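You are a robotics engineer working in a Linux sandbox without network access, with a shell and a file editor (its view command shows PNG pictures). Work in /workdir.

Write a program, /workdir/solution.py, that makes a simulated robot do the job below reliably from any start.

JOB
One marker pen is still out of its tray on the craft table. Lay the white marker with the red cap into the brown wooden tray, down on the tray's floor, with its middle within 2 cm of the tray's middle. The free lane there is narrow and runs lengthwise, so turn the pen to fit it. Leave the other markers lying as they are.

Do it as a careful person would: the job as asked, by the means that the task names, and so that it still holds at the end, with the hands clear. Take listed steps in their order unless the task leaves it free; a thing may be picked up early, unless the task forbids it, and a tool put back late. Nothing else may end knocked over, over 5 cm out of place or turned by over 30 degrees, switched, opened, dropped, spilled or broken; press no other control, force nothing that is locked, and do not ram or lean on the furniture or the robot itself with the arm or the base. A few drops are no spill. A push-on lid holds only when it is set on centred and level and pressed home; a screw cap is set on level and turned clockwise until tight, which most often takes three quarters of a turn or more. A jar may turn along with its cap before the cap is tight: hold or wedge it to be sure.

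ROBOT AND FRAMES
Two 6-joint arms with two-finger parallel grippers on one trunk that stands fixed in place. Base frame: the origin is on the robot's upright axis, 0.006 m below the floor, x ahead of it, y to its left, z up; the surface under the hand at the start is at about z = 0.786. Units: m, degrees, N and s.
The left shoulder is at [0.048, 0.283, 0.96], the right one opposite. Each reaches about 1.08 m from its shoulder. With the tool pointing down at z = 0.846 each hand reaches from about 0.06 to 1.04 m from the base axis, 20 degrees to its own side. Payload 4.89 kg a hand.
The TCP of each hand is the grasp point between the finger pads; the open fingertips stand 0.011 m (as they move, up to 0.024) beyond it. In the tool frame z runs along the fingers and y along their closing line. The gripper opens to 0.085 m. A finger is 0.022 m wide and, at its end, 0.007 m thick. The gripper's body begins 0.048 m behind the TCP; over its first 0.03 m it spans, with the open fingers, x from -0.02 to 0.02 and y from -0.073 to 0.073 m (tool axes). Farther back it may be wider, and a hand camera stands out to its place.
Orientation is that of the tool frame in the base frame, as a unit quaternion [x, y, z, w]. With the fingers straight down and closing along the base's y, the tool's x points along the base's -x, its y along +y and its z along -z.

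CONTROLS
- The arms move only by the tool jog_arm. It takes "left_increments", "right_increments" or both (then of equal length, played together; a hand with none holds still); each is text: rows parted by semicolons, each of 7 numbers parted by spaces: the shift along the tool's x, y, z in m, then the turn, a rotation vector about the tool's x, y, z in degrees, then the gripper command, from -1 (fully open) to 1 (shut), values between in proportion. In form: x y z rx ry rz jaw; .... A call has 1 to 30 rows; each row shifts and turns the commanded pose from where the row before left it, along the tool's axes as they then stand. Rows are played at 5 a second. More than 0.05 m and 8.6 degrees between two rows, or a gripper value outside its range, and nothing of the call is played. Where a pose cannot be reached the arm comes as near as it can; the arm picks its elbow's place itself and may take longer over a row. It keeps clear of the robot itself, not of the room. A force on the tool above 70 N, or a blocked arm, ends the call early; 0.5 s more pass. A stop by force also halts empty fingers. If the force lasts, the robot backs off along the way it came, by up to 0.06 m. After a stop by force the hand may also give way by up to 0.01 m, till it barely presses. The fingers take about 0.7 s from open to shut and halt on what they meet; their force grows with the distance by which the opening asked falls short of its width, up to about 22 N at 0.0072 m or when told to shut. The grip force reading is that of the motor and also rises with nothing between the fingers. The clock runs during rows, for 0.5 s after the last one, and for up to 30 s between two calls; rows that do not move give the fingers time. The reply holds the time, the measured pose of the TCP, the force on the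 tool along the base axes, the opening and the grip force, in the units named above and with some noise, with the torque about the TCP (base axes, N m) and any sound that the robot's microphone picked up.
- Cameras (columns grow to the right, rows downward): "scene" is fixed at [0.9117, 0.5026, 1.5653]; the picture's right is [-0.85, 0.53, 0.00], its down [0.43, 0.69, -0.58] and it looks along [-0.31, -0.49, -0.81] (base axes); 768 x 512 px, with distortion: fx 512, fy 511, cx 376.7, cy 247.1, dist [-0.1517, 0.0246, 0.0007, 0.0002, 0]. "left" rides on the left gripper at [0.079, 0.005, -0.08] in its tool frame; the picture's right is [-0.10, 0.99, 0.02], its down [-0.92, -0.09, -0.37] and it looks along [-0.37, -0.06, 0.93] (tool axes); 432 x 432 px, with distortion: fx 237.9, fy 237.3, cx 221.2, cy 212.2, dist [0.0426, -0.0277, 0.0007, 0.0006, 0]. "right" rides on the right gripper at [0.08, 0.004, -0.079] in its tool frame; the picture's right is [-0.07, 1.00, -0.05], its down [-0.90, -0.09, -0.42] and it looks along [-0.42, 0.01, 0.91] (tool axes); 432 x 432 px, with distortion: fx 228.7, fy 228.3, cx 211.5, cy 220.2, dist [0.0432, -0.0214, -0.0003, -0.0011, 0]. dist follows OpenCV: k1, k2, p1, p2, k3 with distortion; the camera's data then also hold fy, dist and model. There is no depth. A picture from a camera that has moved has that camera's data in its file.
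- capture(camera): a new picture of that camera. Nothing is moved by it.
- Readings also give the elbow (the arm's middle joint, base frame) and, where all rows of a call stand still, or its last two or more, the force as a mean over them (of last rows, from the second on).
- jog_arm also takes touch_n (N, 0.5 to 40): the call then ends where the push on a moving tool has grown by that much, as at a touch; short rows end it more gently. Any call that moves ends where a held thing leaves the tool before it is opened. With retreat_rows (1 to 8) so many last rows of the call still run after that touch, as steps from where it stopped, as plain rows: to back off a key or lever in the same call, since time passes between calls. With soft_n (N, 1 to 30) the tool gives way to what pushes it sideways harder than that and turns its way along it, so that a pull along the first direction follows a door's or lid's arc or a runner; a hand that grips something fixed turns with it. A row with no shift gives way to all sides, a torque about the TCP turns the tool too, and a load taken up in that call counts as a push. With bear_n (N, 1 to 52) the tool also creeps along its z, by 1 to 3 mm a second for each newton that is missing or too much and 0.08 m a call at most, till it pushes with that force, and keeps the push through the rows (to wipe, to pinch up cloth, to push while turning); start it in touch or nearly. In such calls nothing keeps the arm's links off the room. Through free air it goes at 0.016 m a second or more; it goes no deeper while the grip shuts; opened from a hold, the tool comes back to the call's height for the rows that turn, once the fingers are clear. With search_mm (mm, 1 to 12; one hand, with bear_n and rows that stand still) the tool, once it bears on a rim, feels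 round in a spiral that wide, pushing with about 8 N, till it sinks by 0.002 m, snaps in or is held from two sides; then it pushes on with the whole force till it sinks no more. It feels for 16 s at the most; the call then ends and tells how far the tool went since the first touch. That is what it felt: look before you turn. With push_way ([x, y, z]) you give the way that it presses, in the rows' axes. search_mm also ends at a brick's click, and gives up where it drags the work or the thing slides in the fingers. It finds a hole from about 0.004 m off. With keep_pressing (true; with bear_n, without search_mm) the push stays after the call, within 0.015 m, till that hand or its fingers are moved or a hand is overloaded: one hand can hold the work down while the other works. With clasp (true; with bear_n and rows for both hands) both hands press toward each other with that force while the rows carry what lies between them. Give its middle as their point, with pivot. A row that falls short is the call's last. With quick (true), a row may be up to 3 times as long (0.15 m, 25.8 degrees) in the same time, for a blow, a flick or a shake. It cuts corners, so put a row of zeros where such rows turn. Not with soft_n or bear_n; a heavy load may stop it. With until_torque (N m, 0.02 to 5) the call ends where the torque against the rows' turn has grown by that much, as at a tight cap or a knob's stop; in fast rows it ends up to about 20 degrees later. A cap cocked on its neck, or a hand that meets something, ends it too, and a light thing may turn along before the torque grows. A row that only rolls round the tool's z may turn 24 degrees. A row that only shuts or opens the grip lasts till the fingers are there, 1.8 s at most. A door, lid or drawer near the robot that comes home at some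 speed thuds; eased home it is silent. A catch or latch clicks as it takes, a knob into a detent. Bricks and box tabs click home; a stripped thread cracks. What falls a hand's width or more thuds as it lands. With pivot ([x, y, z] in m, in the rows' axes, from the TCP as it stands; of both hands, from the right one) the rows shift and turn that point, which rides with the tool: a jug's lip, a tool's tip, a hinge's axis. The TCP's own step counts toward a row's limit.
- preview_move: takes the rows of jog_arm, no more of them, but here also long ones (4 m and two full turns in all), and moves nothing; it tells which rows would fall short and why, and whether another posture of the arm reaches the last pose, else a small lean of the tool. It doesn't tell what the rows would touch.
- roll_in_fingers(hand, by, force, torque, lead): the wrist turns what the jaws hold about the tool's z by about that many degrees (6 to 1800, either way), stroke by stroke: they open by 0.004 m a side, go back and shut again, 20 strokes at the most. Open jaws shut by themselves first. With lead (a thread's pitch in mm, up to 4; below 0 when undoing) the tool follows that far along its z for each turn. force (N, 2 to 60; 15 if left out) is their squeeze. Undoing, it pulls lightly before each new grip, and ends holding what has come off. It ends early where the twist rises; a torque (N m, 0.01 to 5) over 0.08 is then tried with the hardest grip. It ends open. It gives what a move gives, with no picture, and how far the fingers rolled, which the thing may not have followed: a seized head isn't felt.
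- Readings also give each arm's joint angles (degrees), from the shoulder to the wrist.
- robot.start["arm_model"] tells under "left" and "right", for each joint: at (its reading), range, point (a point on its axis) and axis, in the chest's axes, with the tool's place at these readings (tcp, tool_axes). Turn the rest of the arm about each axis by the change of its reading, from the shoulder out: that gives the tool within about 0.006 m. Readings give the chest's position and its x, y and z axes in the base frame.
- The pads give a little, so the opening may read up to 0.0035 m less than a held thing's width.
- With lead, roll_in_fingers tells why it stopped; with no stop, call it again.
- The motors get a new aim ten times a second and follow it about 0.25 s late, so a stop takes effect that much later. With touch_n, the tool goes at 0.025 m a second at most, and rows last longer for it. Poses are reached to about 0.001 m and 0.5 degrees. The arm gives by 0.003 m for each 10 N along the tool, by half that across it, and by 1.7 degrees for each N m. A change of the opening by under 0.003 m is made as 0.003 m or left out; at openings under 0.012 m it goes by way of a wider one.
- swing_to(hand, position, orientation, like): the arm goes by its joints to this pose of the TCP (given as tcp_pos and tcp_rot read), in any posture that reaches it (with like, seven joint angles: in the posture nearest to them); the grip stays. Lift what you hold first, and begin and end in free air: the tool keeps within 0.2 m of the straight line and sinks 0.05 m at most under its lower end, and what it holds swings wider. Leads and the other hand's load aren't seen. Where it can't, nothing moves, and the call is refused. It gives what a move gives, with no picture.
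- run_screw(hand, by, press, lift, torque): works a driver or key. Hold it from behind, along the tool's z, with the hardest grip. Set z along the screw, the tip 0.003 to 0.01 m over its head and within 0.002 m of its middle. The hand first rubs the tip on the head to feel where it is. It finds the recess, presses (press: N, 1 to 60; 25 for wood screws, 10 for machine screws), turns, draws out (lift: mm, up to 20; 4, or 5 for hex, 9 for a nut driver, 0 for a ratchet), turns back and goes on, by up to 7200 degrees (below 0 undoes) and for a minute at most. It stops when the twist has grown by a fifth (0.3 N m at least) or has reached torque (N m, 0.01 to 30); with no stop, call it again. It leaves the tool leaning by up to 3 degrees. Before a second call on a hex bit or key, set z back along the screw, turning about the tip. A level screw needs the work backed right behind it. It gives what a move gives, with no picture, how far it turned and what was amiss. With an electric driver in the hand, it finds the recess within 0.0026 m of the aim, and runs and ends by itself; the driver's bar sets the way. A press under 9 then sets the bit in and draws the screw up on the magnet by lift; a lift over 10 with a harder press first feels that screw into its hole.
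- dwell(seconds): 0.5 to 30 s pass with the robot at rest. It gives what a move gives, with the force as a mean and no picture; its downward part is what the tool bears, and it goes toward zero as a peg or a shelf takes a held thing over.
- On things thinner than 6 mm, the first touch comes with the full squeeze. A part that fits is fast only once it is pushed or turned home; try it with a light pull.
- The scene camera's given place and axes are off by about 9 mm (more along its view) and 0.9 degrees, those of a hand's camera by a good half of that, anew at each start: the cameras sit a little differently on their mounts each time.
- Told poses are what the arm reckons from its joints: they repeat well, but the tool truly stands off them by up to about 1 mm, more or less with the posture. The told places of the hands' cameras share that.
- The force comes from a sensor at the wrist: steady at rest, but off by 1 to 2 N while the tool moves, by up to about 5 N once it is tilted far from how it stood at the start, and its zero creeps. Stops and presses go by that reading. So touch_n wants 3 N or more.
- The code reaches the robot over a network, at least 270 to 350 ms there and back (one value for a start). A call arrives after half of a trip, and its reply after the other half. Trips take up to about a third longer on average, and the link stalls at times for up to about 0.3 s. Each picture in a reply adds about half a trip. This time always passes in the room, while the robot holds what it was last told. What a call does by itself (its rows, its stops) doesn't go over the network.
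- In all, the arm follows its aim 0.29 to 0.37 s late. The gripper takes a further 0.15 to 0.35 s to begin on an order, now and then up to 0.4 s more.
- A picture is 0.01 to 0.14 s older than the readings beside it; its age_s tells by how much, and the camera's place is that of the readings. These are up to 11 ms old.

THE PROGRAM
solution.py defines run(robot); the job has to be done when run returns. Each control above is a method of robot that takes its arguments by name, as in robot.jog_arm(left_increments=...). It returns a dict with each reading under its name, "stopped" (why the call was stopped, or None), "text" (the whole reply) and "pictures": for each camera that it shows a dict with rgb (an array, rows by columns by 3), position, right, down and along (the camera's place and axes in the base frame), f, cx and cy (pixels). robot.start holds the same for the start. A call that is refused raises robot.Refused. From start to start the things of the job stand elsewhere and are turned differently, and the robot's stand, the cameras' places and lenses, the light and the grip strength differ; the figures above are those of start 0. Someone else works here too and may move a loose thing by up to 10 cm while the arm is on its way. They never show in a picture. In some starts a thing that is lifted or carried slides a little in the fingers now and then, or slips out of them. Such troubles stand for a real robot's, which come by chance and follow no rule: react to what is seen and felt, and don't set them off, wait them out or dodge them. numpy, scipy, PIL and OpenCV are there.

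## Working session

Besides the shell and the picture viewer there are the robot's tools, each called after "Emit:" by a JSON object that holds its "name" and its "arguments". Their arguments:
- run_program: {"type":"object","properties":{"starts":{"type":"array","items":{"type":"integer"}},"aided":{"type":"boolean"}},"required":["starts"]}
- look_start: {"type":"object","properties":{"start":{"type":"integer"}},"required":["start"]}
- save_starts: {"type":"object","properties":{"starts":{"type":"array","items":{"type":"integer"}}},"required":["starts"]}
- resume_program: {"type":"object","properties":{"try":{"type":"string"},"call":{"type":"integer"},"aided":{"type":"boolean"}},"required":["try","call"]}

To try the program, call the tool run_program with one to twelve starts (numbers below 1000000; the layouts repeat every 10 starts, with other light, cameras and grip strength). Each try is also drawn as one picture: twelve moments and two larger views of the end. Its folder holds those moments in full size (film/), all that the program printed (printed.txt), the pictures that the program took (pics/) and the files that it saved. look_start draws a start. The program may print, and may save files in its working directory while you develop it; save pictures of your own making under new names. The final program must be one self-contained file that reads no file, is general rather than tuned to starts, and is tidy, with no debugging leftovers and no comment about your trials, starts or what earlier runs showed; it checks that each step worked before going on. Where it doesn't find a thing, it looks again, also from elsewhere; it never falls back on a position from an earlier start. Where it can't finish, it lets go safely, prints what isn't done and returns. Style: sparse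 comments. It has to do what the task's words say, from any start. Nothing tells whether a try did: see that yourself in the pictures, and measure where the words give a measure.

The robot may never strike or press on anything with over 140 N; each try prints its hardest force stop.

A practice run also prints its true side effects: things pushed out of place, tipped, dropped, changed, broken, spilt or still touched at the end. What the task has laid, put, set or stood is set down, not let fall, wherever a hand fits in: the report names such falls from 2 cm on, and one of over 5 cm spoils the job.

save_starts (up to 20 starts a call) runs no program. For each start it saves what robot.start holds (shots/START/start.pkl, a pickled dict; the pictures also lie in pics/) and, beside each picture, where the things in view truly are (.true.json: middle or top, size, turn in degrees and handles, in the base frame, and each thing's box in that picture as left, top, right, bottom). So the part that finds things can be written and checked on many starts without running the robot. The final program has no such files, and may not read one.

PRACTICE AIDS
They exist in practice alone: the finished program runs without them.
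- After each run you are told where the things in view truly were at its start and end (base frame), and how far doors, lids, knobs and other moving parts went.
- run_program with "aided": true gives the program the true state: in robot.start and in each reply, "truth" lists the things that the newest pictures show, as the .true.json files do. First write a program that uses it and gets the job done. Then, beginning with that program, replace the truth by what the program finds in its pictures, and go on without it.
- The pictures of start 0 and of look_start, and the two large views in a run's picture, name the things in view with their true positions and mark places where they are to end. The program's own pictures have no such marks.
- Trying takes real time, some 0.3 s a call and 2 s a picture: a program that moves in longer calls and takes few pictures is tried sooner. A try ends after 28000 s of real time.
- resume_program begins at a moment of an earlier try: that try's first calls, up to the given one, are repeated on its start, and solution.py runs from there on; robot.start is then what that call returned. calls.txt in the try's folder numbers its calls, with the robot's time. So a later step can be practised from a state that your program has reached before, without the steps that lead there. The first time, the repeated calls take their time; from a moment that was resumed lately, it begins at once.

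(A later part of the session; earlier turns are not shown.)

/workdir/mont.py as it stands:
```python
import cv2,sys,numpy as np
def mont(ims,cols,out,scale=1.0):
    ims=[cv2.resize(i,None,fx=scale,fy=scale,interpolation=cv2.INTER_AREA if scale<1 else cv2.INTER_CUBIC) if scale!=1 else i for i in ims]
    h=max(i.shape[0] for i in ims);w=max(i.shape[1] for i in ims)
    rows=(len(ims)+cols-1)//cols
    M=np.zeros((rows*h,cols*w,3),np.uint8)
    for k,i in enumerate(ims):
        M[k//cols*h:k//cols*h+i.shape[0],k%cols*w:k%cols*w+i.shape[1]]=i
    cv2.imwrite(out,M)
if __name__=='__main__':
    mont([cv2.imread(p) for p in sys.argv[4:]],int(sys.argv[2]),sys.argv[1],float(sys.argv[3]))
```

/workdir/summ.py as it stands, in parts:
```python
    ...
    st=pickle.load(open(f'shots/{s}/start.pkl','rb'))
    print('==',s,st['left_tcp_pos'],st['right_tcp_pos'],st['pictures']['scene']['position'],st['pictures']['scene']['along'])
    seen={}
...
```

Emit:
{"name": "save_starts", "arguments": {"starts": [40,41,42,43,44,45,46,47,48,49,50,51,52,53,54,55,56,57,58,59]}}

```text
shots/40: start.pkl, pics/000_scene.true.json, pics/000_right.true.json, pics/000_left.true.json
shots/41: start.pkl, pics/000_scene.true.json, pics/000_right.true.json, pics/000_left.true.json
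shots/42: start.pkl, pics/000_scene.true.json, pics/000_right.true.json, pics/000_left.true.json
shots/43: start.pkl, pics/000_scene.true.json, pics/000_right.true.json, pics/000_left.true.json
shots/44: start.pkl, pics/000_scene.true.json, pics/000_right.true.json, pics/000_left.true.json
shots/45: start.pkl, pics/000_scene.true.json, pics/000_right.true.json, pics/000_left.true.json
shots/46: start.pkl, pics/000_scene.true.json, pics/000_right.true.json, pics/000_left.true.json
shots/47: start.pkl, pics/000_scene.true.json, pics/000_right.true.json, pics/000_left.true.json
shots/48: start.pkl, pics/000_scene.true.json, pics/000_right.true.json, pics/000_left.true.json
shots/49: start.pkl, pics/000_scene.true.json, pics/000_right.true.json, pics/000_left.true.json
shots/50: start.pkl, pics/000_scene.true.json, pics/000_right.true.json, pics/000_left.true.json
shots/51: start.pkl, pics/000_scene.true.json, pics/000_right.true.json, pics/000_left.true.json
shots/52: start.pkl, pics/000_scene.true.json, pics/000_right.true.json, pics/000_left.true.json
shots/53: start.pkl, pics/000_scene.true.json, pics/000_right.true.json, pics/000_left.true.json
shots/54: start.pkl, pics/000_scene.true.json, pics/000_right.true.json, pics/000_left.true.json
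shots/55: start.pkl, pics/000_scene.true.json, pics/000_right.true.json, pics/000_left.true.json
shots/56: start.pkl, pics/000_scene.true.json, pics/000_right.true.json, pics/000_left.true.json
shots/57: start.pkl, pics/000_scene.true.json, pics/000_right.true.json, pics/000_left.true.json
shots/58: start.pkl, pics/000_scene.true.json, pics/000_right.true.json, pics/000_left.true.json
shots/59: start.pkl, pics/000_scene.true.json, pics/000_right.true.json, pics/000_left.true.json
```

Emit:
{"name": "save_starts", "arguments": {"starts": [60,61,62,63,64,65,66,67,68,69,70,71,72,73,74,75,76,77,78,79]}}

```text
shots/60: start.pkl, pics/000_scene.true.json, pics/000_right.true.json, pics/000_left.true.json
shots/61: start.pkl, pics/000_scene.true.json, pics/000_right.true.json, pics/000_left.true.json
shots/62: start.pkl, pics/000_scene.true.json, pics/000_right.true.json, pics/000_left.true.json
shots/63: start.pkl, pics/000_scene.true.json, pics/000_right.true.json, pics/000_left.true.json
shots/64: start.pkl, pics/000_scene.true.json, pics/000_right.true.json, pics/000_left.true.json
shots/65: start.pkl, pics/000_scene.true.json, pics/000_right.true.json, pics/000_left.true.json
shots/66: start.pkl, pics/000_scene.true.json, pics/000_right.true.json, pics/000_left.true.json
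shots/67: start.pkl, pics/000_scene.true.json, pics/000_right.true.json, pics/000_left.true.json
shots/68: start.pkl, pics/000_scene.true.json, pics/000_right.true.json, pics/000_left.true.json
shots/69: start.pkl, pics/000_scene.true.json, pics/000_right.true.json, pics/000_left.true.json
shots/70: start.pkl, pics/000_scene.true.json, pics/000_right.true.json, pics/000_left.true.json
shots/71: start.pkl, pics/000_scene.true.json, pics/000_right.true.json, pics/000_left.true.json
shots/72: start.pkl, pics/000_scene.true.json, pics/000_right.true.json, pics/000_left.true.json
shots/73: start.pkl, pics/000_scene.true.json, pics/000_right.true.json, pics/000_left.true.json
shots/74: start.pkl, pics/000_scene.true.json, pics/000_right.true.json, pics/000_left.true.json
shots/75: start.pkl, pics/000_scene.true.json, pics/000_right.true.json, pics/000_left.true.json
shots/76: start.pkl, pics/000_scene.true.json, pics/000_right.true.json, pics/000_left.true.json
shots/77: start.pkl, pics/000_scene.true.json, pics/000_right.true.json, pics/000_left.true.json
shots/78: start.pkl, pics/000_scene.true.json, pics/000_right.true.json, pics/000_left.true.json
shots/79: start.pkl, pics/000_scene.true.json, pics/000_right.true.json, pics/000_left.true.json
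```

```bash
cd /workdir; cat > data.py <<'E'
import json,pickle,glob,os,numpy as np
def starts():
    for s in sorted(int(os.path.basename(p)) for p in glob.glob('shots/*')):
        st=pickle.load(open(f'shots/{s}/start.pkl','rb'))
        T=json.load(open(f'shots/{s}/pics/000_scene.true.json'))['things']
        pens=[t for t in T if t['name']=='marker pen']
        tray=[t for t in T if t['name']=='game piece tray inside'][0]
        yield s,st,pens,tray
E
cat > t1.py <<'E'
from data import *
import cv2
from mont import mont
def project(c,P):
    d=P-c['position'];z=d@c['along'];x=d@c['right']/z;y=d@c['down']/z
    k1,k2,p1,p2,k3=c['dist'];r=x*x+y*y;g=1+k1*r+k2*r*r+k3*r**3
    return (c['cx']+c['f']*(x*g+2*p1*x*y+p2*(r+2*x*x))).astype('f4'),(c['cy']+c['fy']*(y*g+p1*(r+2*y*y)+2*p2*x*y)).astype('f4')
def patch(c,ctr,yaw,U,V,res):
    u,v=np.meshgrid(np.arange(-U,U,res),np.arange(V,-V,-res));a=np.radians(yaw)
    P=np.array(ctr)+u[...,None]*[np.cos(a),np.sin(a),0]+v[...,None]*[-np.sin(a),np.cos(a),0]
    return cv2.remap(c['rgb'],*project(c,P),cv2.INTER_LINEAR)[...,::-1].copy()
ims=[]
for s,st,pens,tray in starts():
    im=patch(st['pictures']['scene'],pens[0]['centre'],pens[0]['yaw'],.1,.045,.001);cv2.putText(im,str(s),(2,12),0,.4,(255,0,0));ims.append(im)
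mont(ims,8,'view/a.png')
ims=[]
for s in (0,1):
  for tag,c,st in pickle.load(open(f'runs/002_start{s}/log.pkl','rb')):
    T=st['truth']
    if c!='scene' and tag=='pen06': ims.append(patch(st['pictures'][c],T[0]['centre'],T[0]['yaw'],.125,.08,.0005))
    if c!='scene' and tag in('end','over'): ims.append(patch(st['pictures'][c],np.add(T[1]['top'],[0,0,.016]),T[1]['yaw']+90,.125,.08,.0005))
mont(ims,3,'view/b.png')
E
python t1.py
```

```text
(no output)
```

View /workdir/view/a.png

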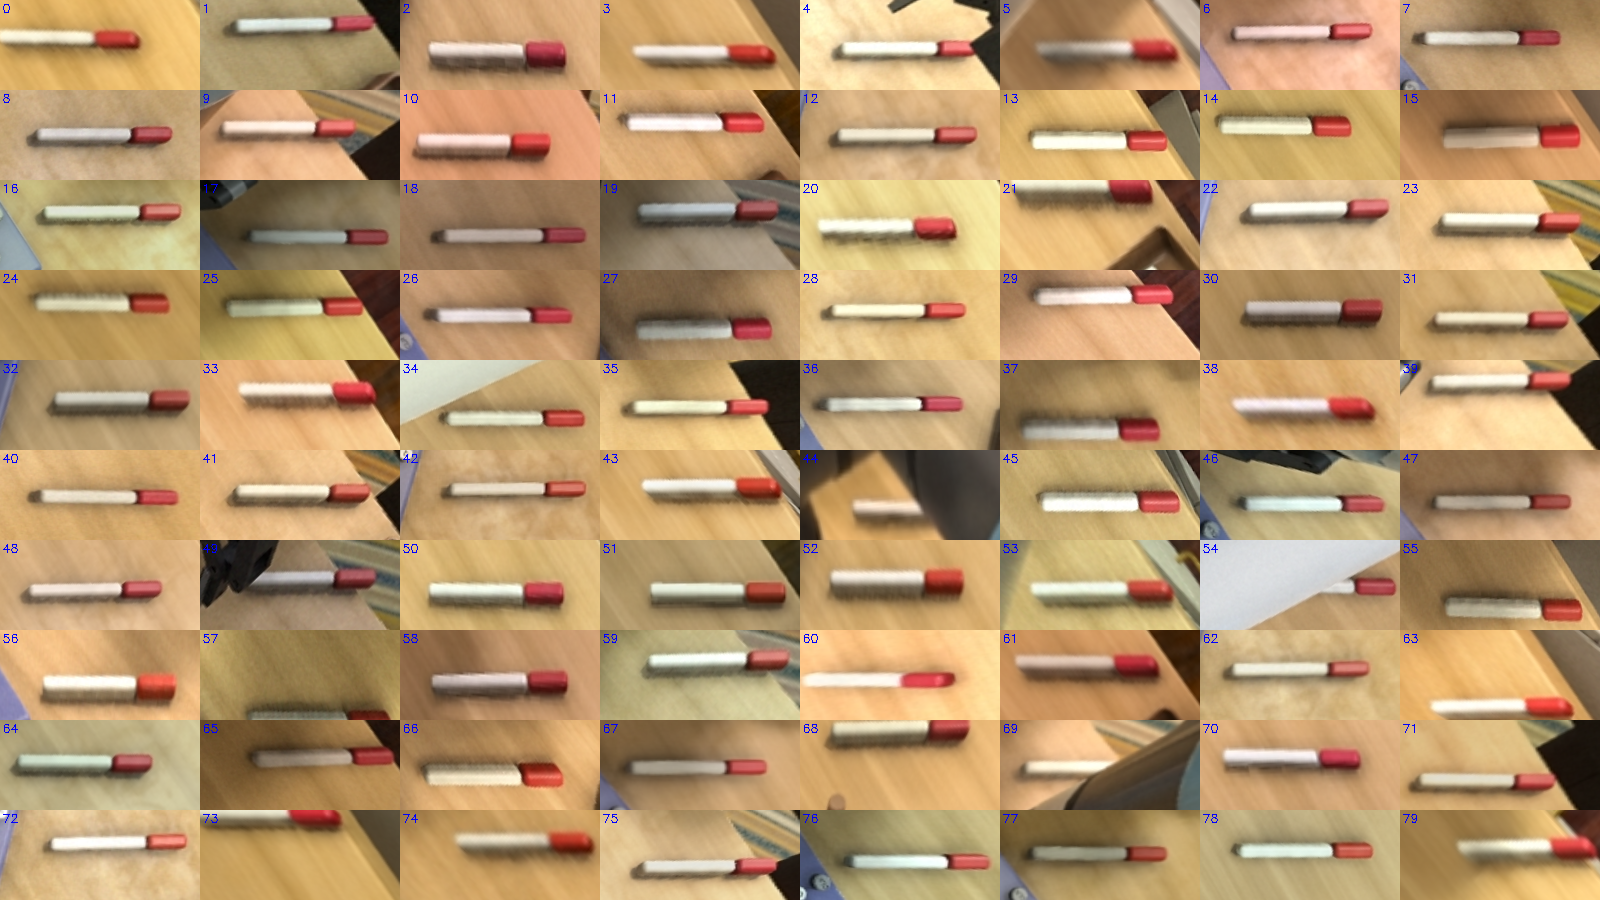

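View /workdir/view/b.png

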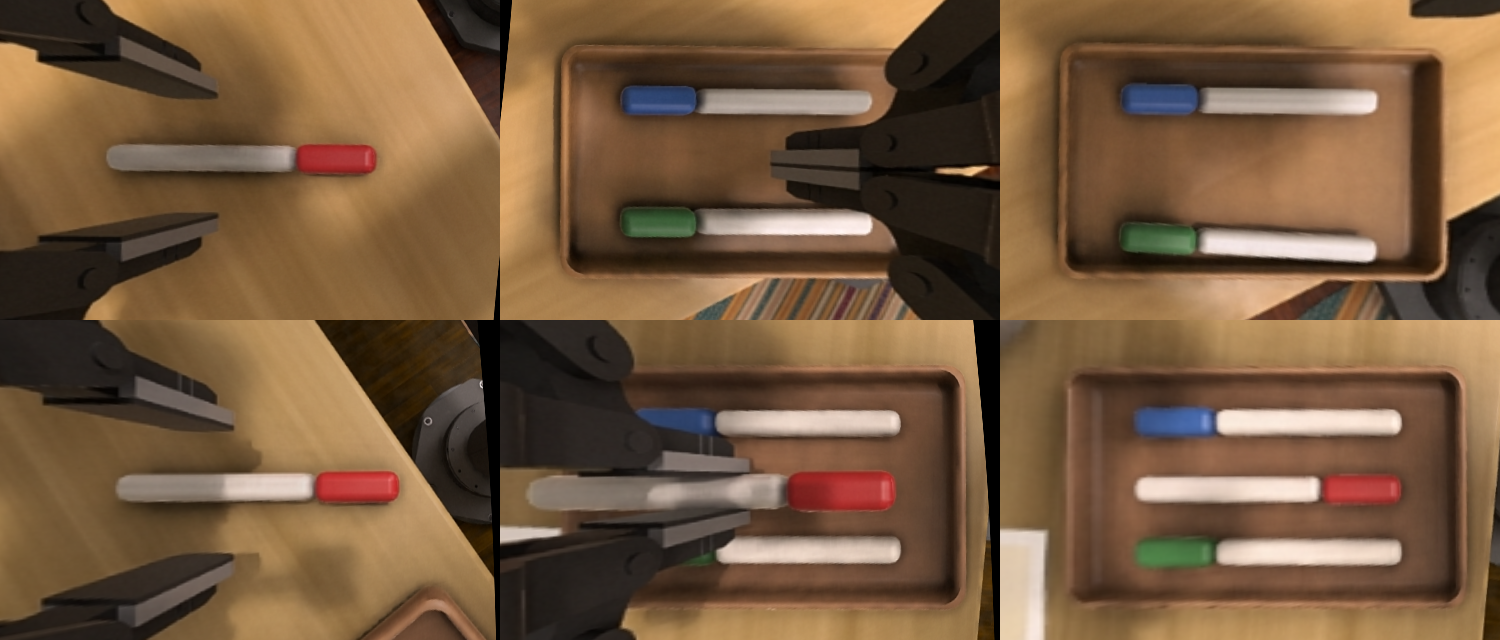

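```bash
cd /workdir; cp solution.py exp1.py; cat > vis.py <<'E'
"""Lay the red-capped marker into the free lane of the wooden tray."""
from collections import namedtuple

import cv2
import numpy as np
from scipy import ndimage
from scipy.optimize import least_squares
from scipy.spatial.transform import Rotation

PEN_HALF, PEN_RADIUS, CAP_LENGTH = 0.068, 0.007, 0.040
CAP_MIDDLE = PEN_HALF - CAP_LENGTH / 2
RIM_HALF_LENGTH, RIM_HALF_WIDTH, RIM_HEIGHT, TRAY_FLOOR = 0.097, 0.057, 0.019, 0.004
LANE_HALF = 0.033
UP = np.array([0.0, 0.0, 1.0])

# A pen's yaw points to its cap, the tray's along its length.
Thing = namedtuple("Thing", "pos yaw")


def heading(yaw):
    return np.array([np.cos(yaw), np.sin(yaw), 0.0])


def across(yaw):
    return heading(yaw + np.pi / 2)


def wrap(angle, period=2 * np.pi):
    return (angle + period / 2) % period - period / 2


def at_height(point, z):
    return np.array([point[0], point[1], z])


def gap(a, b):
    return float(np.hypot(a[0] - b[0], a[1] - b[1]))


def span(half, step):
    n = int(round(half / step))
    return np.arange(-n, n + 1) * step


def lattice(*axes):
    return np.stack(np.meshgrid(*axes, indexing="ij"), -1).reshape(-1, len(axes))


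# ---------------------------------------------------------------- seeing

def project(pic, points):
    """Pixel columns and rows of points, and whether the lens model holds there."""
    d = points - pic["position"]
    depth = np.maximum(d @ pic["along"], 1e-3)
    x, y = d @ pic["right"] / depth, d @ pic["down"] / depth
    k1, k2, p1, p2, k3 = pic.get("dist", np.zeros(5))
    r2 = np.minimum(x * x + y * y, 2.2)
    gain = 1 + r2 * (k1 + r2 * (k2 + r2 * k3))
    col = pic["cx"] + pic["f"] * (x * gain + 2 * p1 * x * y + p2 * (r2 + 2 * x * x))
    row = pic["cy"] + pic.get("fy", pic["f"]) * (y * gain + p1 * (r2 + 2 * y * y) + 2 * p2 * x * y)
    return col, row, r2 < 2.2


class TopView:
    """A picture resampled on the level plane through `centre`, columns along `yaw`."""

    def __init__(self, pic, centre, half_u, half_v, res, yaw=0.0):
        self.centre, self.res = np.asarray(centre, float), res
        self.u, self.v = span(half_u, res), span(half_v, res)
        points = self.centre + self.u[None, :, None] * heading(yaw) + self.v[:, None, None] * across(yaw)
        col, row, valid = project(pic, points)
        col, row = (np.where(valid, a, -9).astype(np.float32) for a in (col, row))
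        clear = pic.get("clear", np.ones(pic["rgb"].shape[:2], np.uint8))
        self.seen = cv2.remap(clear, col, row, cv2.INTER_NEAREST).astype(np.float32)
        rgb = cv2.remap(pic["rgb"].astype(np.float32), col, row, cv2.INTER_LINEAR,
                        borderMode=cv2.BORDER_REPLICATE)
        r, self.light, self.blue = np.moveaxis(np.log(rgb + 25), -1, 0)
        self.red = r - self.light
        self.white = 1.25 * self.blue - r

    def blur(self, layer, sigma):
        return cv2.GaussianBlur(np.ascontiguousarray(layer), (0, 0), sigma / self.res)

    def sample(self, layer, poses, points):
        """Values at model `points` (u, v) for each of `poses` (x, y, yaw), in an unturned view."""
        c, s = np.cos(poses[:, 2:]), np.sin(poses[:, 2:])
        x = poses[:, :1] + c * points[:, 0] - s * points[:, 1] - self.centre[0] - self.u[0]
        y = poses[:, 1:2] + s * points[:, 0] + c * points[:, 1] - self.centre[1] - self.v[0]
        return layer[np.clip(np.rint(y / self.res).astype(int), 0, len(self.v) - 1),
                     np.clip(np.rint(x / self.res).astype(int), 0, len(self.u) - 1)]

    def ridge(self, layer, poses, points, side):
        """How far `layer` stands out at `points` over what lies to both sides."""
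        left, mid, right = (self.sample(layer, poses, points + [0, v]) for v in (side, 0, -side))
        return mid - 0.75 * np.maximum(left, right) - 0.25 * np.minimum(left, right)


def find_markers(pic, centre, reach, red=True):
    """White barrels with a red (or else a green or blue) cap, as (score, Thing), best first."""
    view = TopView(pic, centre, reach + 0.12, reach + 0.12, 0.002)
    tint = view.blur(view.red if red else -view.red, 0.002)
    white = view.blur(view.white, 0.002)
    spots = (view.blur(tint, 0.006) - view.blur(tint, 0.018)) * view.seen
    rows, cols = np.nonzero((spots == ndimage.maximum_filter(spots, 11)) & (spots > 0.05))
    tries = lattice(span(0.012, 0.003), span(0.012, 0.003), np.radians(np.arange(0, 360, 3)))
    cap = lattice([-0.013, -0.004, 0.004, 0.013], [0.0])
    barrel = lattice(np.linspace(-0.1, -0.03, 8), [0.0])
    found = []
    for k in np.argsort(-spots[rows, cols])[:30]:
        poses = tries + [centre[0] + view.u[cols[k]], centre[1] + view.v[rows[k]], 0]
        colour = view.sample(tint, poses, cap).mean(1)
        beyond = view.sample(tint, poses, np.array([[0.034, 0.0]]))[:, 0]
        shaft = view.sample(tint, poses, barrel)
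        capped = np.minimum.reduce([view.ridge(tint, poses, cap, 0.017).mean(1),
                                    colour - shaft.max(1), 2 * (colour - beyond)])
        pale = np.sort(view.ridge(white, poses, barrel, 0.015), 1)[:, 1:6].mean(1) - 2 * shaft.std(1)
        score = np.sqrt(np.maximum(capped, 0) * np.maximum(pale, 0)) * (capped > 0.2)
        score *= view.sample(view.seen, poses, np.vstack([cap, barrel])).mean(1) > 0.8
        x, y, yaw = poses[score.argmax()]
        marker = Thing(np.array([x, y, centre[2]]) - CAP_MIDDLE * heading(yaw), yaw)
        found.append((float(score.max()), marker))
    return sorted((f for f in found if f[0] > MIN_MARKER), key=lambda f: -f[0])

MIN_MARKER=0.02


def find_tray(pic, guess, table, reach, turn):
    """Fit the rim and the two barrels inside it near `guess`; gives (score, Thing)."""
    rim = TopView(pic, at_height(guess.pos, table + RIM_HEIGHT), reach + 0.13, reach + 0.13, 0.001)
    low = TopView(pic, at_height(guess.pos, table + TRAY_FLOOR + PEN_RADIUS), reach + 0.1, reach + 0.1, 0.001)
    gy, gx = np.gradient(rim.blur(rim.light, 0.001))
    inside = ndimage.minimum_filter(rim.seen, 7)
    xx, yy, xy = (rim.blur(g * inside, 0.0025) for g in (gx * gx, gy * gy, gx * gy))
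    cos2, sin2 = (xx - yy) / (xx + yy + 0.001), 2 * xy / (xx + yy + 0.001)
    bright = low.blur(low.blue, 0.0025)
    sides = lattice(span(0.08, 0.016), [-RIM_HALF_WIDTH, RIM_HALF_WIDTH])
    ends = lattice([-RIM_HALF_LENGTH, RIM_HALF_LENGTH], span(0.042, 0.014))
    barrels = lattice(span(0.056, 0.014), [-LANE_HALF, LANE_HALF])

    def evidence(poses):
        def edge(points):
            return (rim.sample(cos2, poses, points) * np.cos(2 * poses[:, 2:])
                    + rim.sample(sin2, poses, points) * np.sin(2 * poses[:, 2:]))
        pale = np.tanh(np.maximum(low.ridge(bright, poses, barrels, 0.012), 0) / 0.6)
        return -edge(sides), edge(ends), pale * low.sample(low.seen, poses, barrels)

    best = np.array([[guess.pos[0], guess.pos[1], guess.yaw]])
    for half, step, half_turn, turn_step in ((reach, 0.005, turn, 4), (0.005, 0.001, 3, 0.5)):
        poses = best + lattice(span(half, step), span(half, step), np.radians(span(half_turn, turn_step)))
        best = poses[[sum(e.sum(1) for e in evidence(poses)).argmax()]]
    shares = [e.sum() / max(view.sample(view.seen, best, points).sum(), 0.4 * len(points))
              for e, view, points in zip(evidence(best), (rim, rim, low), (sides, ends, barrels))]
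    return shares, Thing(at_height(best[0], table + TRAY_FLOOR), best[0, 2])
E
cat > t2.py <<'E'
from data import *
from vis import *
import time,sys
tp=[];fp=[];tilt=[];T=[];F=[]
for s,st,pens,tray in starts():
    for h in('left','right'):
        p=st['pictures'][h];R=Rotation.from_quat(st[h+'_tcp_rot']).inv()
        tilt.append([*R.apply(p['position']-st[h+'_tcp_pos']),*R.apply(p['along'])[:2],p['f'],p['cy']])
    pic=st['pictures']['scene'];t=time.time()
    f=find_markers(pic,np.array([.6,0,.789]),.8)
    good=[a for a,m in f if gap(m.pos,pens[0]['centre'])<.07]
    bad=[(round(a,2),m.pos.round(2)) for a,m in f if gap(m.pos,pens[0]['centre'])>=.07]
    tp.append((round(good[0],2) if good else 0,s));fp.append((bad[0][0] if bad else 0,s))
    g=find_markers(pic,np.array([.6,0,.793]),.8,False);t1=time.time()-t
    ok=[];no=[]
    for a,m in g[:4]:
        sh,tr=find_tray(pic,m,.782,.045,4)
        (ok if gap(tr.pos,tray['top'])<.07 else no).append((round(float(min(sh)),2),s,round(a,2),np.round(sh,2).tolist(),round(float(np.degrees(wrap(tr.yaw-np.radians(tray['yaw']+90),np.pi))),1)))
    T.append(max(ok) if ok else (0,s));F+=no
print('time',t1,time.time()-t)
print('red true',sorted(tp)[:14]);print('red false',sorted(fp)[-8:])
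print('tray true',*sorted(T)[:12],sep='\n');print('tray false',*sorted(F)[-4:],sep='\n')
print(np.min(tilt,0).round(3),np.max(tilt,0).round(3))
E
python t2.py
```

```text
time 0.8828959465026855 0.9515671730041504
red true [(0, 44), (0, 69), (0.18, 54), (0.38, 47), (0.39, 62), (0.41, 42), (0.42, 12), (0.42, 72), (0.45, 18), (0.45, 48), (0.45, 59), (0.46, 6), (0.46, 9), (0.46, 17)]
red false [(0.35, 15), (0.35, 58), (0.35, 63), (0.36, 51), (0.36, 57), (0.41, 14), (0.43, 61), (0.51, 70)]
tray true
(0, 57)
(0.49, 37, 0.46, [0.71, 0.49, 0.79], 0.5)
(0.5, 18, 0.48, [0.86, 0.5, 0.85], 0.0)
(0.5, 64, 0.37, [0.9, 0.5, 0.68], -0.5)
(0.53, 15, 0.48, [0.62, 0.53, 0.65], 2.0)
(0.54, 45, 0.43, [0.56, 0.54, 0.68], -1.5)
(0.55, 41, 0.3, [0.86, 0.92, 0.55], -1.5)
(0.6, 65, 0.43, [0.6, 0.69, 0.71], 2.5)
(0.61, 55, 0.48, [0.65, 0.61, 0.73], -1.5)
(0.63, 66, 0.49, [0.82, 0.63, 0.83], -1.5)
(0.64, 31, 0.33, [0.87, 0.93, 0.64], 0.0)
(0.64, 40, 0.51, [0.74, 0.64, 0.82], -2.5)
tray false
(0.14, 54, 0.1, [0.16, 0.35, 0.14], -78.5)
(0.18, 74, 0.11, [0.18, 0.28, 0.21], 49.0)
(0.49, 57, 0.44, [0.7, 0.49, 0.61], 1.5)
(0.49, 57, 0.5, [0.7, 0.49, 0.61], 1.5)
[ 7.400e-02 -7.000e-03 -8.300e-02 -5.050e-01 -7.000e-02  1.844e+02
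  2.030e+02] [ 8.800e-02  7.000e-03 -7.300e-02 -3.510e-01  6.900e-02  2.542e+02
  2.290e+02]
```

```bash
cd /workdir; cat > t3.py <<'E'
from data import *
from vis import *
from mont import mont
L=[]
for s,st,pens,tray in starts():
  for c in ('scene','left','right'):
    pic=st['pictures'][c]
    ctr,reach=(np.array([.6,0,.789]),.8) if c=='scene' else (at_height(st[c+'_tcp_pos'],.789),.3)
    for a,m in find_markers(pic,ctr,reach):
        if gap(m.pos,pens[0]['centre'])>=.08:
            v=TopView(pic,m.pos,.1,.045,.001,m.yaw)
            im=(np.exp(np.dstack([v.blue,v.light,v.red+v.light]))-25).clip(0,255).astype('u1')
            cv2.putText(im,f'{s}{c[0]} {a:.2f} {m.pos[0]:.2f} {m.pos[1]:.2f}',(2,12),0,.4,(255,255,0));L.append((a,im))
L.sort(key=lambda x:-x[0])
mont([i for a,i in L[:42]],7,'view/a.png')
E
python t3.py
```

```text
(no output)
```

View /workdir/view/a.png

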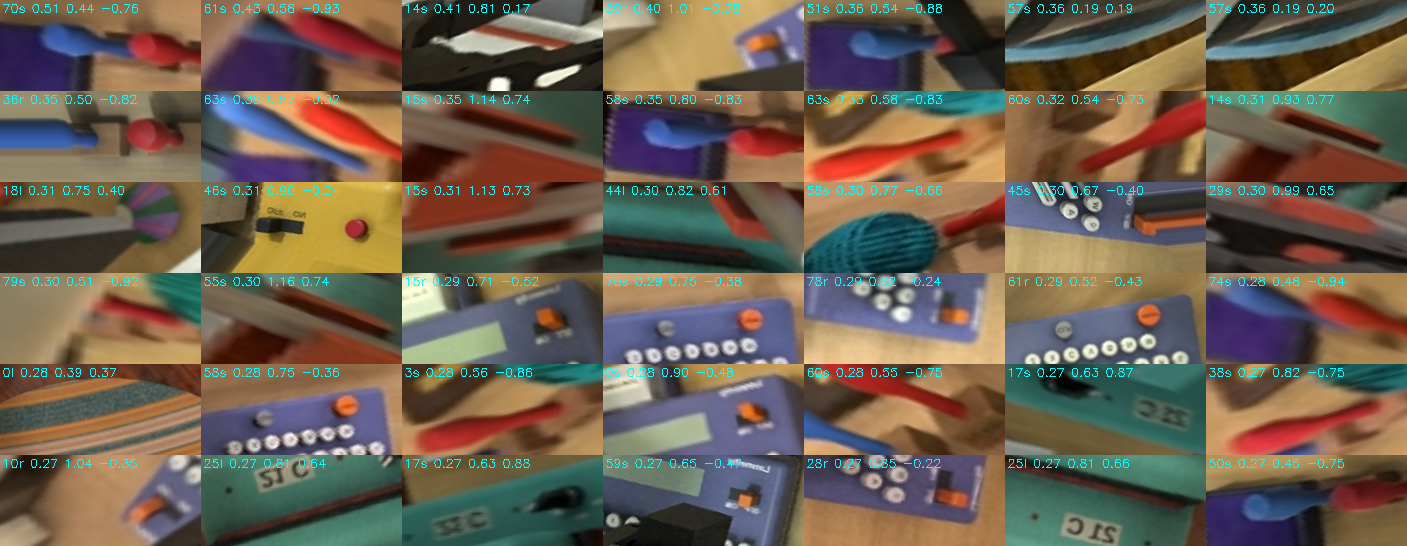

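```bash
cd /workdir; python - <<'E'
s=open('vis.py').read()
a=s.index('def find_markers');b=s.index('def find_tray')
s=s[:a]+'''def hand_mask(pic, pos, rot, width, holding):
    """1 where the hand's camera sees past the fingers and the pen that they hold."""
    clear = np.ones(pic["rgb"].shape[:2], np.uint8)
    tip, inner = tip_reach(width), width / 2
    knuckle = lattice([-0.02, 0.021], [inner, inner + 0.034], [tip - 0.036])
    finger = np.vstack([lattice([-0.012, 0.014], [inner, inner + 0.012], [tip + 0.002]),
                        lattice([-0.012, 0.014], [inner, inner + 0.018], [tip - 0.04])])
    links = np.vstack([knuckle, lattice([-0.02, 0.024], [0.005, inner + 0.062], [-0.09])])
    parts = [part * [1, side, 1] for part in (finger, links) for side in (1, -1)]
    parts.append(lattice([0.03], [-0.06, 0.06], [-0.052, -0.09]))
    if holding:
        parts.append(lattice([-PEN_HALF, PEN_HALF + 0.006], [-0.01, 0.01], [tip - PEN_RADIUS]))
    for part in parts:
        d = pos + rot.apply(part) - pic["position"]
        depth = np.maximum(d @ pic["along"], 0.004)[:, None]
        pixels = pic["f"] * np.c_[d @ pic["right"], d @ pic["down"]] / depth + [pic["cx"], pic["cy"]]
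        cv2.fillConvexPoly(clear, cv2.convexHull(pixels.astype(np.int32)), 0)
    return clear


def tip_reach(width):
    """How far the fingertips stand beyond the TCP; they close on an arc."""
    return 0.0244 - 2.3 * (width - 0.01) ** 2


def find_markers(pic, centre, reach, red=True):
    """White barrels with a red (or else a green or blue) cap, as (score, Thing), best first."""
    view = TopView(pic, centre, reach + 0.12, reach + 0.12, 0.002)
    tint = view.blur(view.red if red else -view.red, 0.002)
    white = view.blur(view.white, 0.002)
    yellow = view.blur(view.light - view.blue, 0.002)
    spots = (view.blur(tint, 0.006) - view.blur(tint, 0.018)) * view.seen * (tint > (0.35 if red else 0))
    rows, cols = np.nonzero((spots == ndimage.maximum_filter(spots, 11)) & (spots > 0.05))
    tries = lattice(span(0.012, 0.003), span(0.012, 0.003), np.radians(np.arange(0, 360, 3)))
    cap = lattice([-0.012, -0.004, 0.004, 0.012], [0.0])
    barrel = lattice(np.linspace(-0.1, -0.03, 8), [0.0])
    found = []
    for k in np.argsort(-spots[rows, cols])[:30]:
        poses = tries + [centre[0] + view.u[cols[k]], centre[1] + view.v[rows[k]], 0]
        colour = view.sample(tint, poses, cap).min(1)
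        beyond = view.sample(tint, poses, np.array([[0.036, 0.0]]))[:, 0]
        shaft = view.sample(tint, poses, barrel)
        capped = np.minimum.reduce([view.ridge(tint, poses, cap, 0.017).min(1),
                                    colour - shaft.max(1), 3 * (colour - beyond)])
        pale = np.sort(view.ridge(white, poses, barrel, 0.015), 1)[:, 1:6].mean(1) - 2 * shaft.std(1)
        cast = np.hypot(view.sample(view.red, poses, barrel).mean(1) - 0.06,
                        view.sample(yellow, poses, barrel).mean(1) - 0.08)
        score = np.sqrt(np.maximum(capped - 0.1, 0) * np.clip(pale, 0, 0.4))
        score *= np.clip((0.3 - cast) / 0.12, 0, 1)
        score *= view.sample(view.seen, poses, np.vstack([cap, barrel])).mean(1) > 0.7
        x, y, yaw = poses[score.argmax()]
        marker = Thing(np.array([x, y, centre[2]]) - CAP_MIDDLE * heading(yaw), yaw)
        found.append((float(score.max()), marker))
    return sorted((f for f in found if f[0] > MIN_MARKER), key=lambda f: -f[0])

MIN_MARKER=0.02


def strongest_step(view, profile, low, high):
    """Where `profile` rises most steeply between `low` and `high`, and by how much."""
    slope = ndimage.gaussian_filter1d(profile, 0.001 / view.res, order=1)
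    k = np.where((view.u > low) & (view.u < high), slope, -np.inf).argmax()
    near = np.abs(view.u - view.u[k]) < 0.004
    return view.u[k], slope[near].sum()


def band_middles(view, layer, stations, around, slack):
    """For each station along the view, the middle of a pen-wide band in `layer`, and its contrast."""
    slope = np.gradient(view.blur(layer, 0.001), axis=0)
    middles = []
    for u in stations:
        rise = slope[:, np.abs(view.u - u) < 0.003].mean(1)
        pairs = np.max([np.sqrt(np.maximum(np.roll(rise, n), 0) * np.maximum(-np.roll(rise, -n), 0))
                        for n in range(round(0.005 / view.res), round(0.0095 / view.res))], axis=0)
        pairs[np.abs(view.v - around) > slack] = 0
        middles.append((u, view.v[pairs.argmax()], pairs.max() * 0.003 / view.res))
    return np.array(middles)


def steady_line(middles):
    """Slope and offset of the line that most band middles lie on, and how many do."""
    u, v = middles[middles[:, 2] > 0.05, :2].T
    best = np.zeros(len(u), bool)
    for i, j in zip(*np.triu_indices(len(u), 1)):
        close = np.abs(v - v[i] - (u - u[i]) * (v[j] - v[i]) / (u[j] - u[i])) < 0.0012
        best = close if close.sum() > best.sum() else best
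    if best.sum() < 3:
        return 0.0, 0.0, 0
    return (*np.polyfit(u[best], v[best], 1), int(best.sum()))


def pen_marks(pic, pen):
    """Tail, cap edge and cap tip of the red pen, as seen on the level plane through `pen`."""
    for _ in range(2):
        view = TopView(pic, pen.pos, 0.11, 0.022, 0.0005, pen.yaw)
        slope, offset, count = steady_line(np.vstack([
            band_middles(view, view.white, np.arange(-0.056, 0.02, 0.008), 0, 0.008),
            band_middles(view, view.red, np.arange(0.036, 0.061, 0.006), 0, 0.008)]))
        pen = Thing(pen.pos + offset * across(pen.yaw), pen.yaw + np.arctan(slope))
    view = TopView(pic, pen.pos, 0.12, 0.002, 0.0005, pen.yaw)
    red = view.red.mean(0)
    edge, edge_step = strongest_step(view, red, 0.005, CAP_MIDDLE)
    tip, tip_step = strongest_step(view, -red - 0.2 * view.light.mean(0), CAP_MIDDLE, 0.095)
    tail, tail_step = strongest_step(view, (view.white + 0.2 * view.light).mean(0), edge - 0.125, edge - 0.07)
    if count < 7 or min(edge_step, tip_step) < 0.15 or tail_step < 0.06:
        return None
    return pen.pos + np.outer([tail, edge, tip], heading(pen.yaw))


def fit_pen(sightings):
    """The pen in space from (camera position, marks) pairs; gives (Thing, pitch, worst miss)."""
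    marks = sightings[-1][1]
    d = marks[2] - marks[0]

    def misses(q):
        axis = np.cos(q[4]) * heading(q[3]) + np.sin(q[4]) * UP
        out = [[0.003 * q[4]]]
        for eye, seen in sightings:
            rays = (seen - eye) / np.linalg.norm(seen - eye, axis=1)[:, None]
            slant = rays @ axis
            # Seen at a slant, the outline of an end lies beyond the end of the axis.
            lean = slant / np.sqrt(1 - slant ** 2)
            along = [-PEN_HALF - 0.003 * abs(lean[0]), PEN_HALF - CAP_LENGTH + 0.003 * lean[1],
                     PEN_HALF + 0.003 * abs(lean[2])]
            out.append(np.cross(q[:3] + np.outer(along, axis) - eye, rays).ravel())
        return np.concatenate(out)

    fit = least_squares(misses, [*(marks[0] + d / 2), np.arctan2(d[1], d[0]), 0.0],
                        x_scale=[1, 1, 1, 15, 15], gtol=1e-12)
    return Thing(fit.x[:3], fit.x[3]), fit.x[4], np.abs(fit.fun[1:]).max()


'''+s[b:]
open('vis.py','w').write(s)
E
python t2.py | head -3
cat > t4.py <<'E'
import pickle,sys
from vis import *
from mont import mont
ims=[]
for s in (0,1):
  S=[]
  for tag,c,st in pickle.load(open(f'runs/002_start{s}/log.pkl','rb')):
    if c=='scene': continue
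    pic=st['pictures'][c];T=st['truth'][0]
    pic['clear']=hand_mask(pic,np.array(st[c+'_tcp_pos']),Rotation.from_quat(st[c+'_tcp_rot']),st[c+'_width'],tag=='over')
    im=pic['rgb'][...,::-1].copy();cv2.drawContours(im,cv2.findContours(1-pic['clear'],1,1)[0],-1,(0,255,0))
    if tag in('pen13','pen06','over'): ims.append(im)
    if tag in('over','end','low'):
        tr=st['truth'][1];sh,t=find_tray(pic,Thing(np.array(tr['top'])+.03,np.radians(tr['yaw']+100)),tr['top'][2]-.004,.1,30);print(' tray',tag,np.round(sh,2),(t.pos-tr['top']).round(4),np.degrees(t.yaw)-90-tr['yaw'])
    f=find_markers(pic,at_height(st[c+'_tcp_pos'],T['centre'][2]+.005),.15)
    if not f: print(s,tag,'none');continue
    m=pen_marks(pic,f[0][1])
    if m is None: print(s,tag,f[0][0],'nomarks');continue
    p,pitch,miss=fit_pen([(pic['position'],m)])
    print(s,tag,round(f[0][0],2),np.linalg.norm(np.diff(m,axis=0),axis=1).round(4),(1e3*(p.pos-T['centre'])).round(1),np.degrees([wrap(p.yaw-np.radians(T['yaw'])),pitch]).round(1),round(miss*1e3,2))
    if tag.startswith('pen') or tag=='bottom':
        S.append((pic['position'],m));p,pitch,miss=fit_pen(S);print('     all',(1e3*(p.pos-T['centre'])).round(1),np.degrees(pitch).round(1),round(miss*1e3,2))
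mont(ims,6,'view/a.png',.7)
E
python t4.py
```

```text
time 1.0820643901824951 1.1537370681762695
red true [(0, 44), (0, 69), (0.15, 54), (0.31, 47), (0.32, 62), (0.35, 42), (0.35, 72), (0.36, 12), (0.38, 9), (0.38, 18), (0.38, 32), (0.38, 66), (0.38, 68), (0.39, 41)]
red false [(0.14, 73), (0.16, 79), (0.18, 3), (0.18, 29), (0.18, 55), (0.21, 15), (0.22, 57), (0.26, 14)]
0 pen20 0.44 [0.0935 0.0385] [-0.7 -5.2 -9. ] [-0.5 -1.8] 0.02
     all [-0.7 -5.2 -9. ] -1.8 0.02
0 pen13 0.45 [0.093  0.0385] [ 0.  -6.  -7.4] [-0.4 -1.4] 0.01
     all [-0.4 -5.2 -6.4] -0.7 0.67
0 pen06 0.47 [0.0915 0.038 ] [ 1.  -6.9 -6.9] [-0.4 -1.2] 0.01
     all [-0.1 -5.  -3.8] 0.7 1.32
0 bottom 0.48 [0.091 0.038] [ 1.4 -6.7 -5.2] [-0.3 -0.9] 0.0
     all [ 0.1 -4.8 -2.8] 1.0 1.26
0 gripped 0.37 [0.091 0.038] [ 2.  -7.5 -5.2] [ 0.1 -0.9] 0.0
0 lifted 0.35 [0.092 0.038] [ 1.7 -6.6 -5.1] [ 0.1 -1.4] 0.01
0 half none
 tray over [0.85 0.93 0.87] [-0.003  0.001  0.   ] 0.5000000000000284
0 over none
 tray low [0.76 0.93 0.86] [-0.002  0.001  0.   ] 1.0
0 low none
0 down none
0 open none
 tray end [0.79 0.88 0.53] [-0.001  0.004  0.   ] 0.5000000000000284
0 end 0.18579734861850739 nomarks
1 pen20 0.46 [0.0955 0.0395] [-4.2  6.9 -1.2] [ 0.2 -0.9] 0.01
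     all [-4.2  6.9 -1.2] -0.9 0.01
1 pen13 0.47 [0.0955 0.0395] [-3.7  6.2 -0.6] [ 0.3 -0.8] 0.0
     all [-4.   6.6 -0.3] -0.6 0.39
1 pen06 0.48 [0.096 0.04 ] [-3.5  6.   1.3] [ 0.4 -0.3] 0.0
     all [-4.1  6.5  1.7] 0.2 0.79
1 bottom 0.49 [0.0975 0.04  ] [-2.8  5.8  1.6] [ 0.3 -1. ] 0.0
     all [-4.1  6.5  2.8] 0.4 1.15
1 gripped 0.3 [0.0965 0.0395] [-2.6  5.3  0.4] [ 0.2 -1. ] 0.0
1 lifted 0.28 [0.0965 0.0395] [-3.   6.   0.4] [ 0.7 -1. ] 0.0
1 half 0.29 [0.0975 0.0405] [-6.   2.5  2.5] [-0.1 -0.5] 0.0
 tray over [0.86 0.9  0.87] [-0.01   0.001  0.   ] 0.0
1 over none
 tray low [0.85 0.86 0.87] [-0.01   0.003  0.   ] 1.0
1 low 0.3 [0.0975 0.0405] [-6.1  2.7  2.5] [-0.  -0.5] 0.0
1 down 0.3 [0.097 0.04 ] [-6.3  2.9  1.4] [ 0.  -0.8] 0.0
1 open 0.4 [0.0975 0.0405] [-6.2  2.8  2.4] [-0.1 -0.5] 0.0
 tray end [0.88 0.81 0.81] [-0.008  0.002  0.   ] -2.842170943040401e-14
1 end 0.42 [0.0955 0.0405] [-7.9  2.7  2.9] [0.1 0.9] 0.01
```

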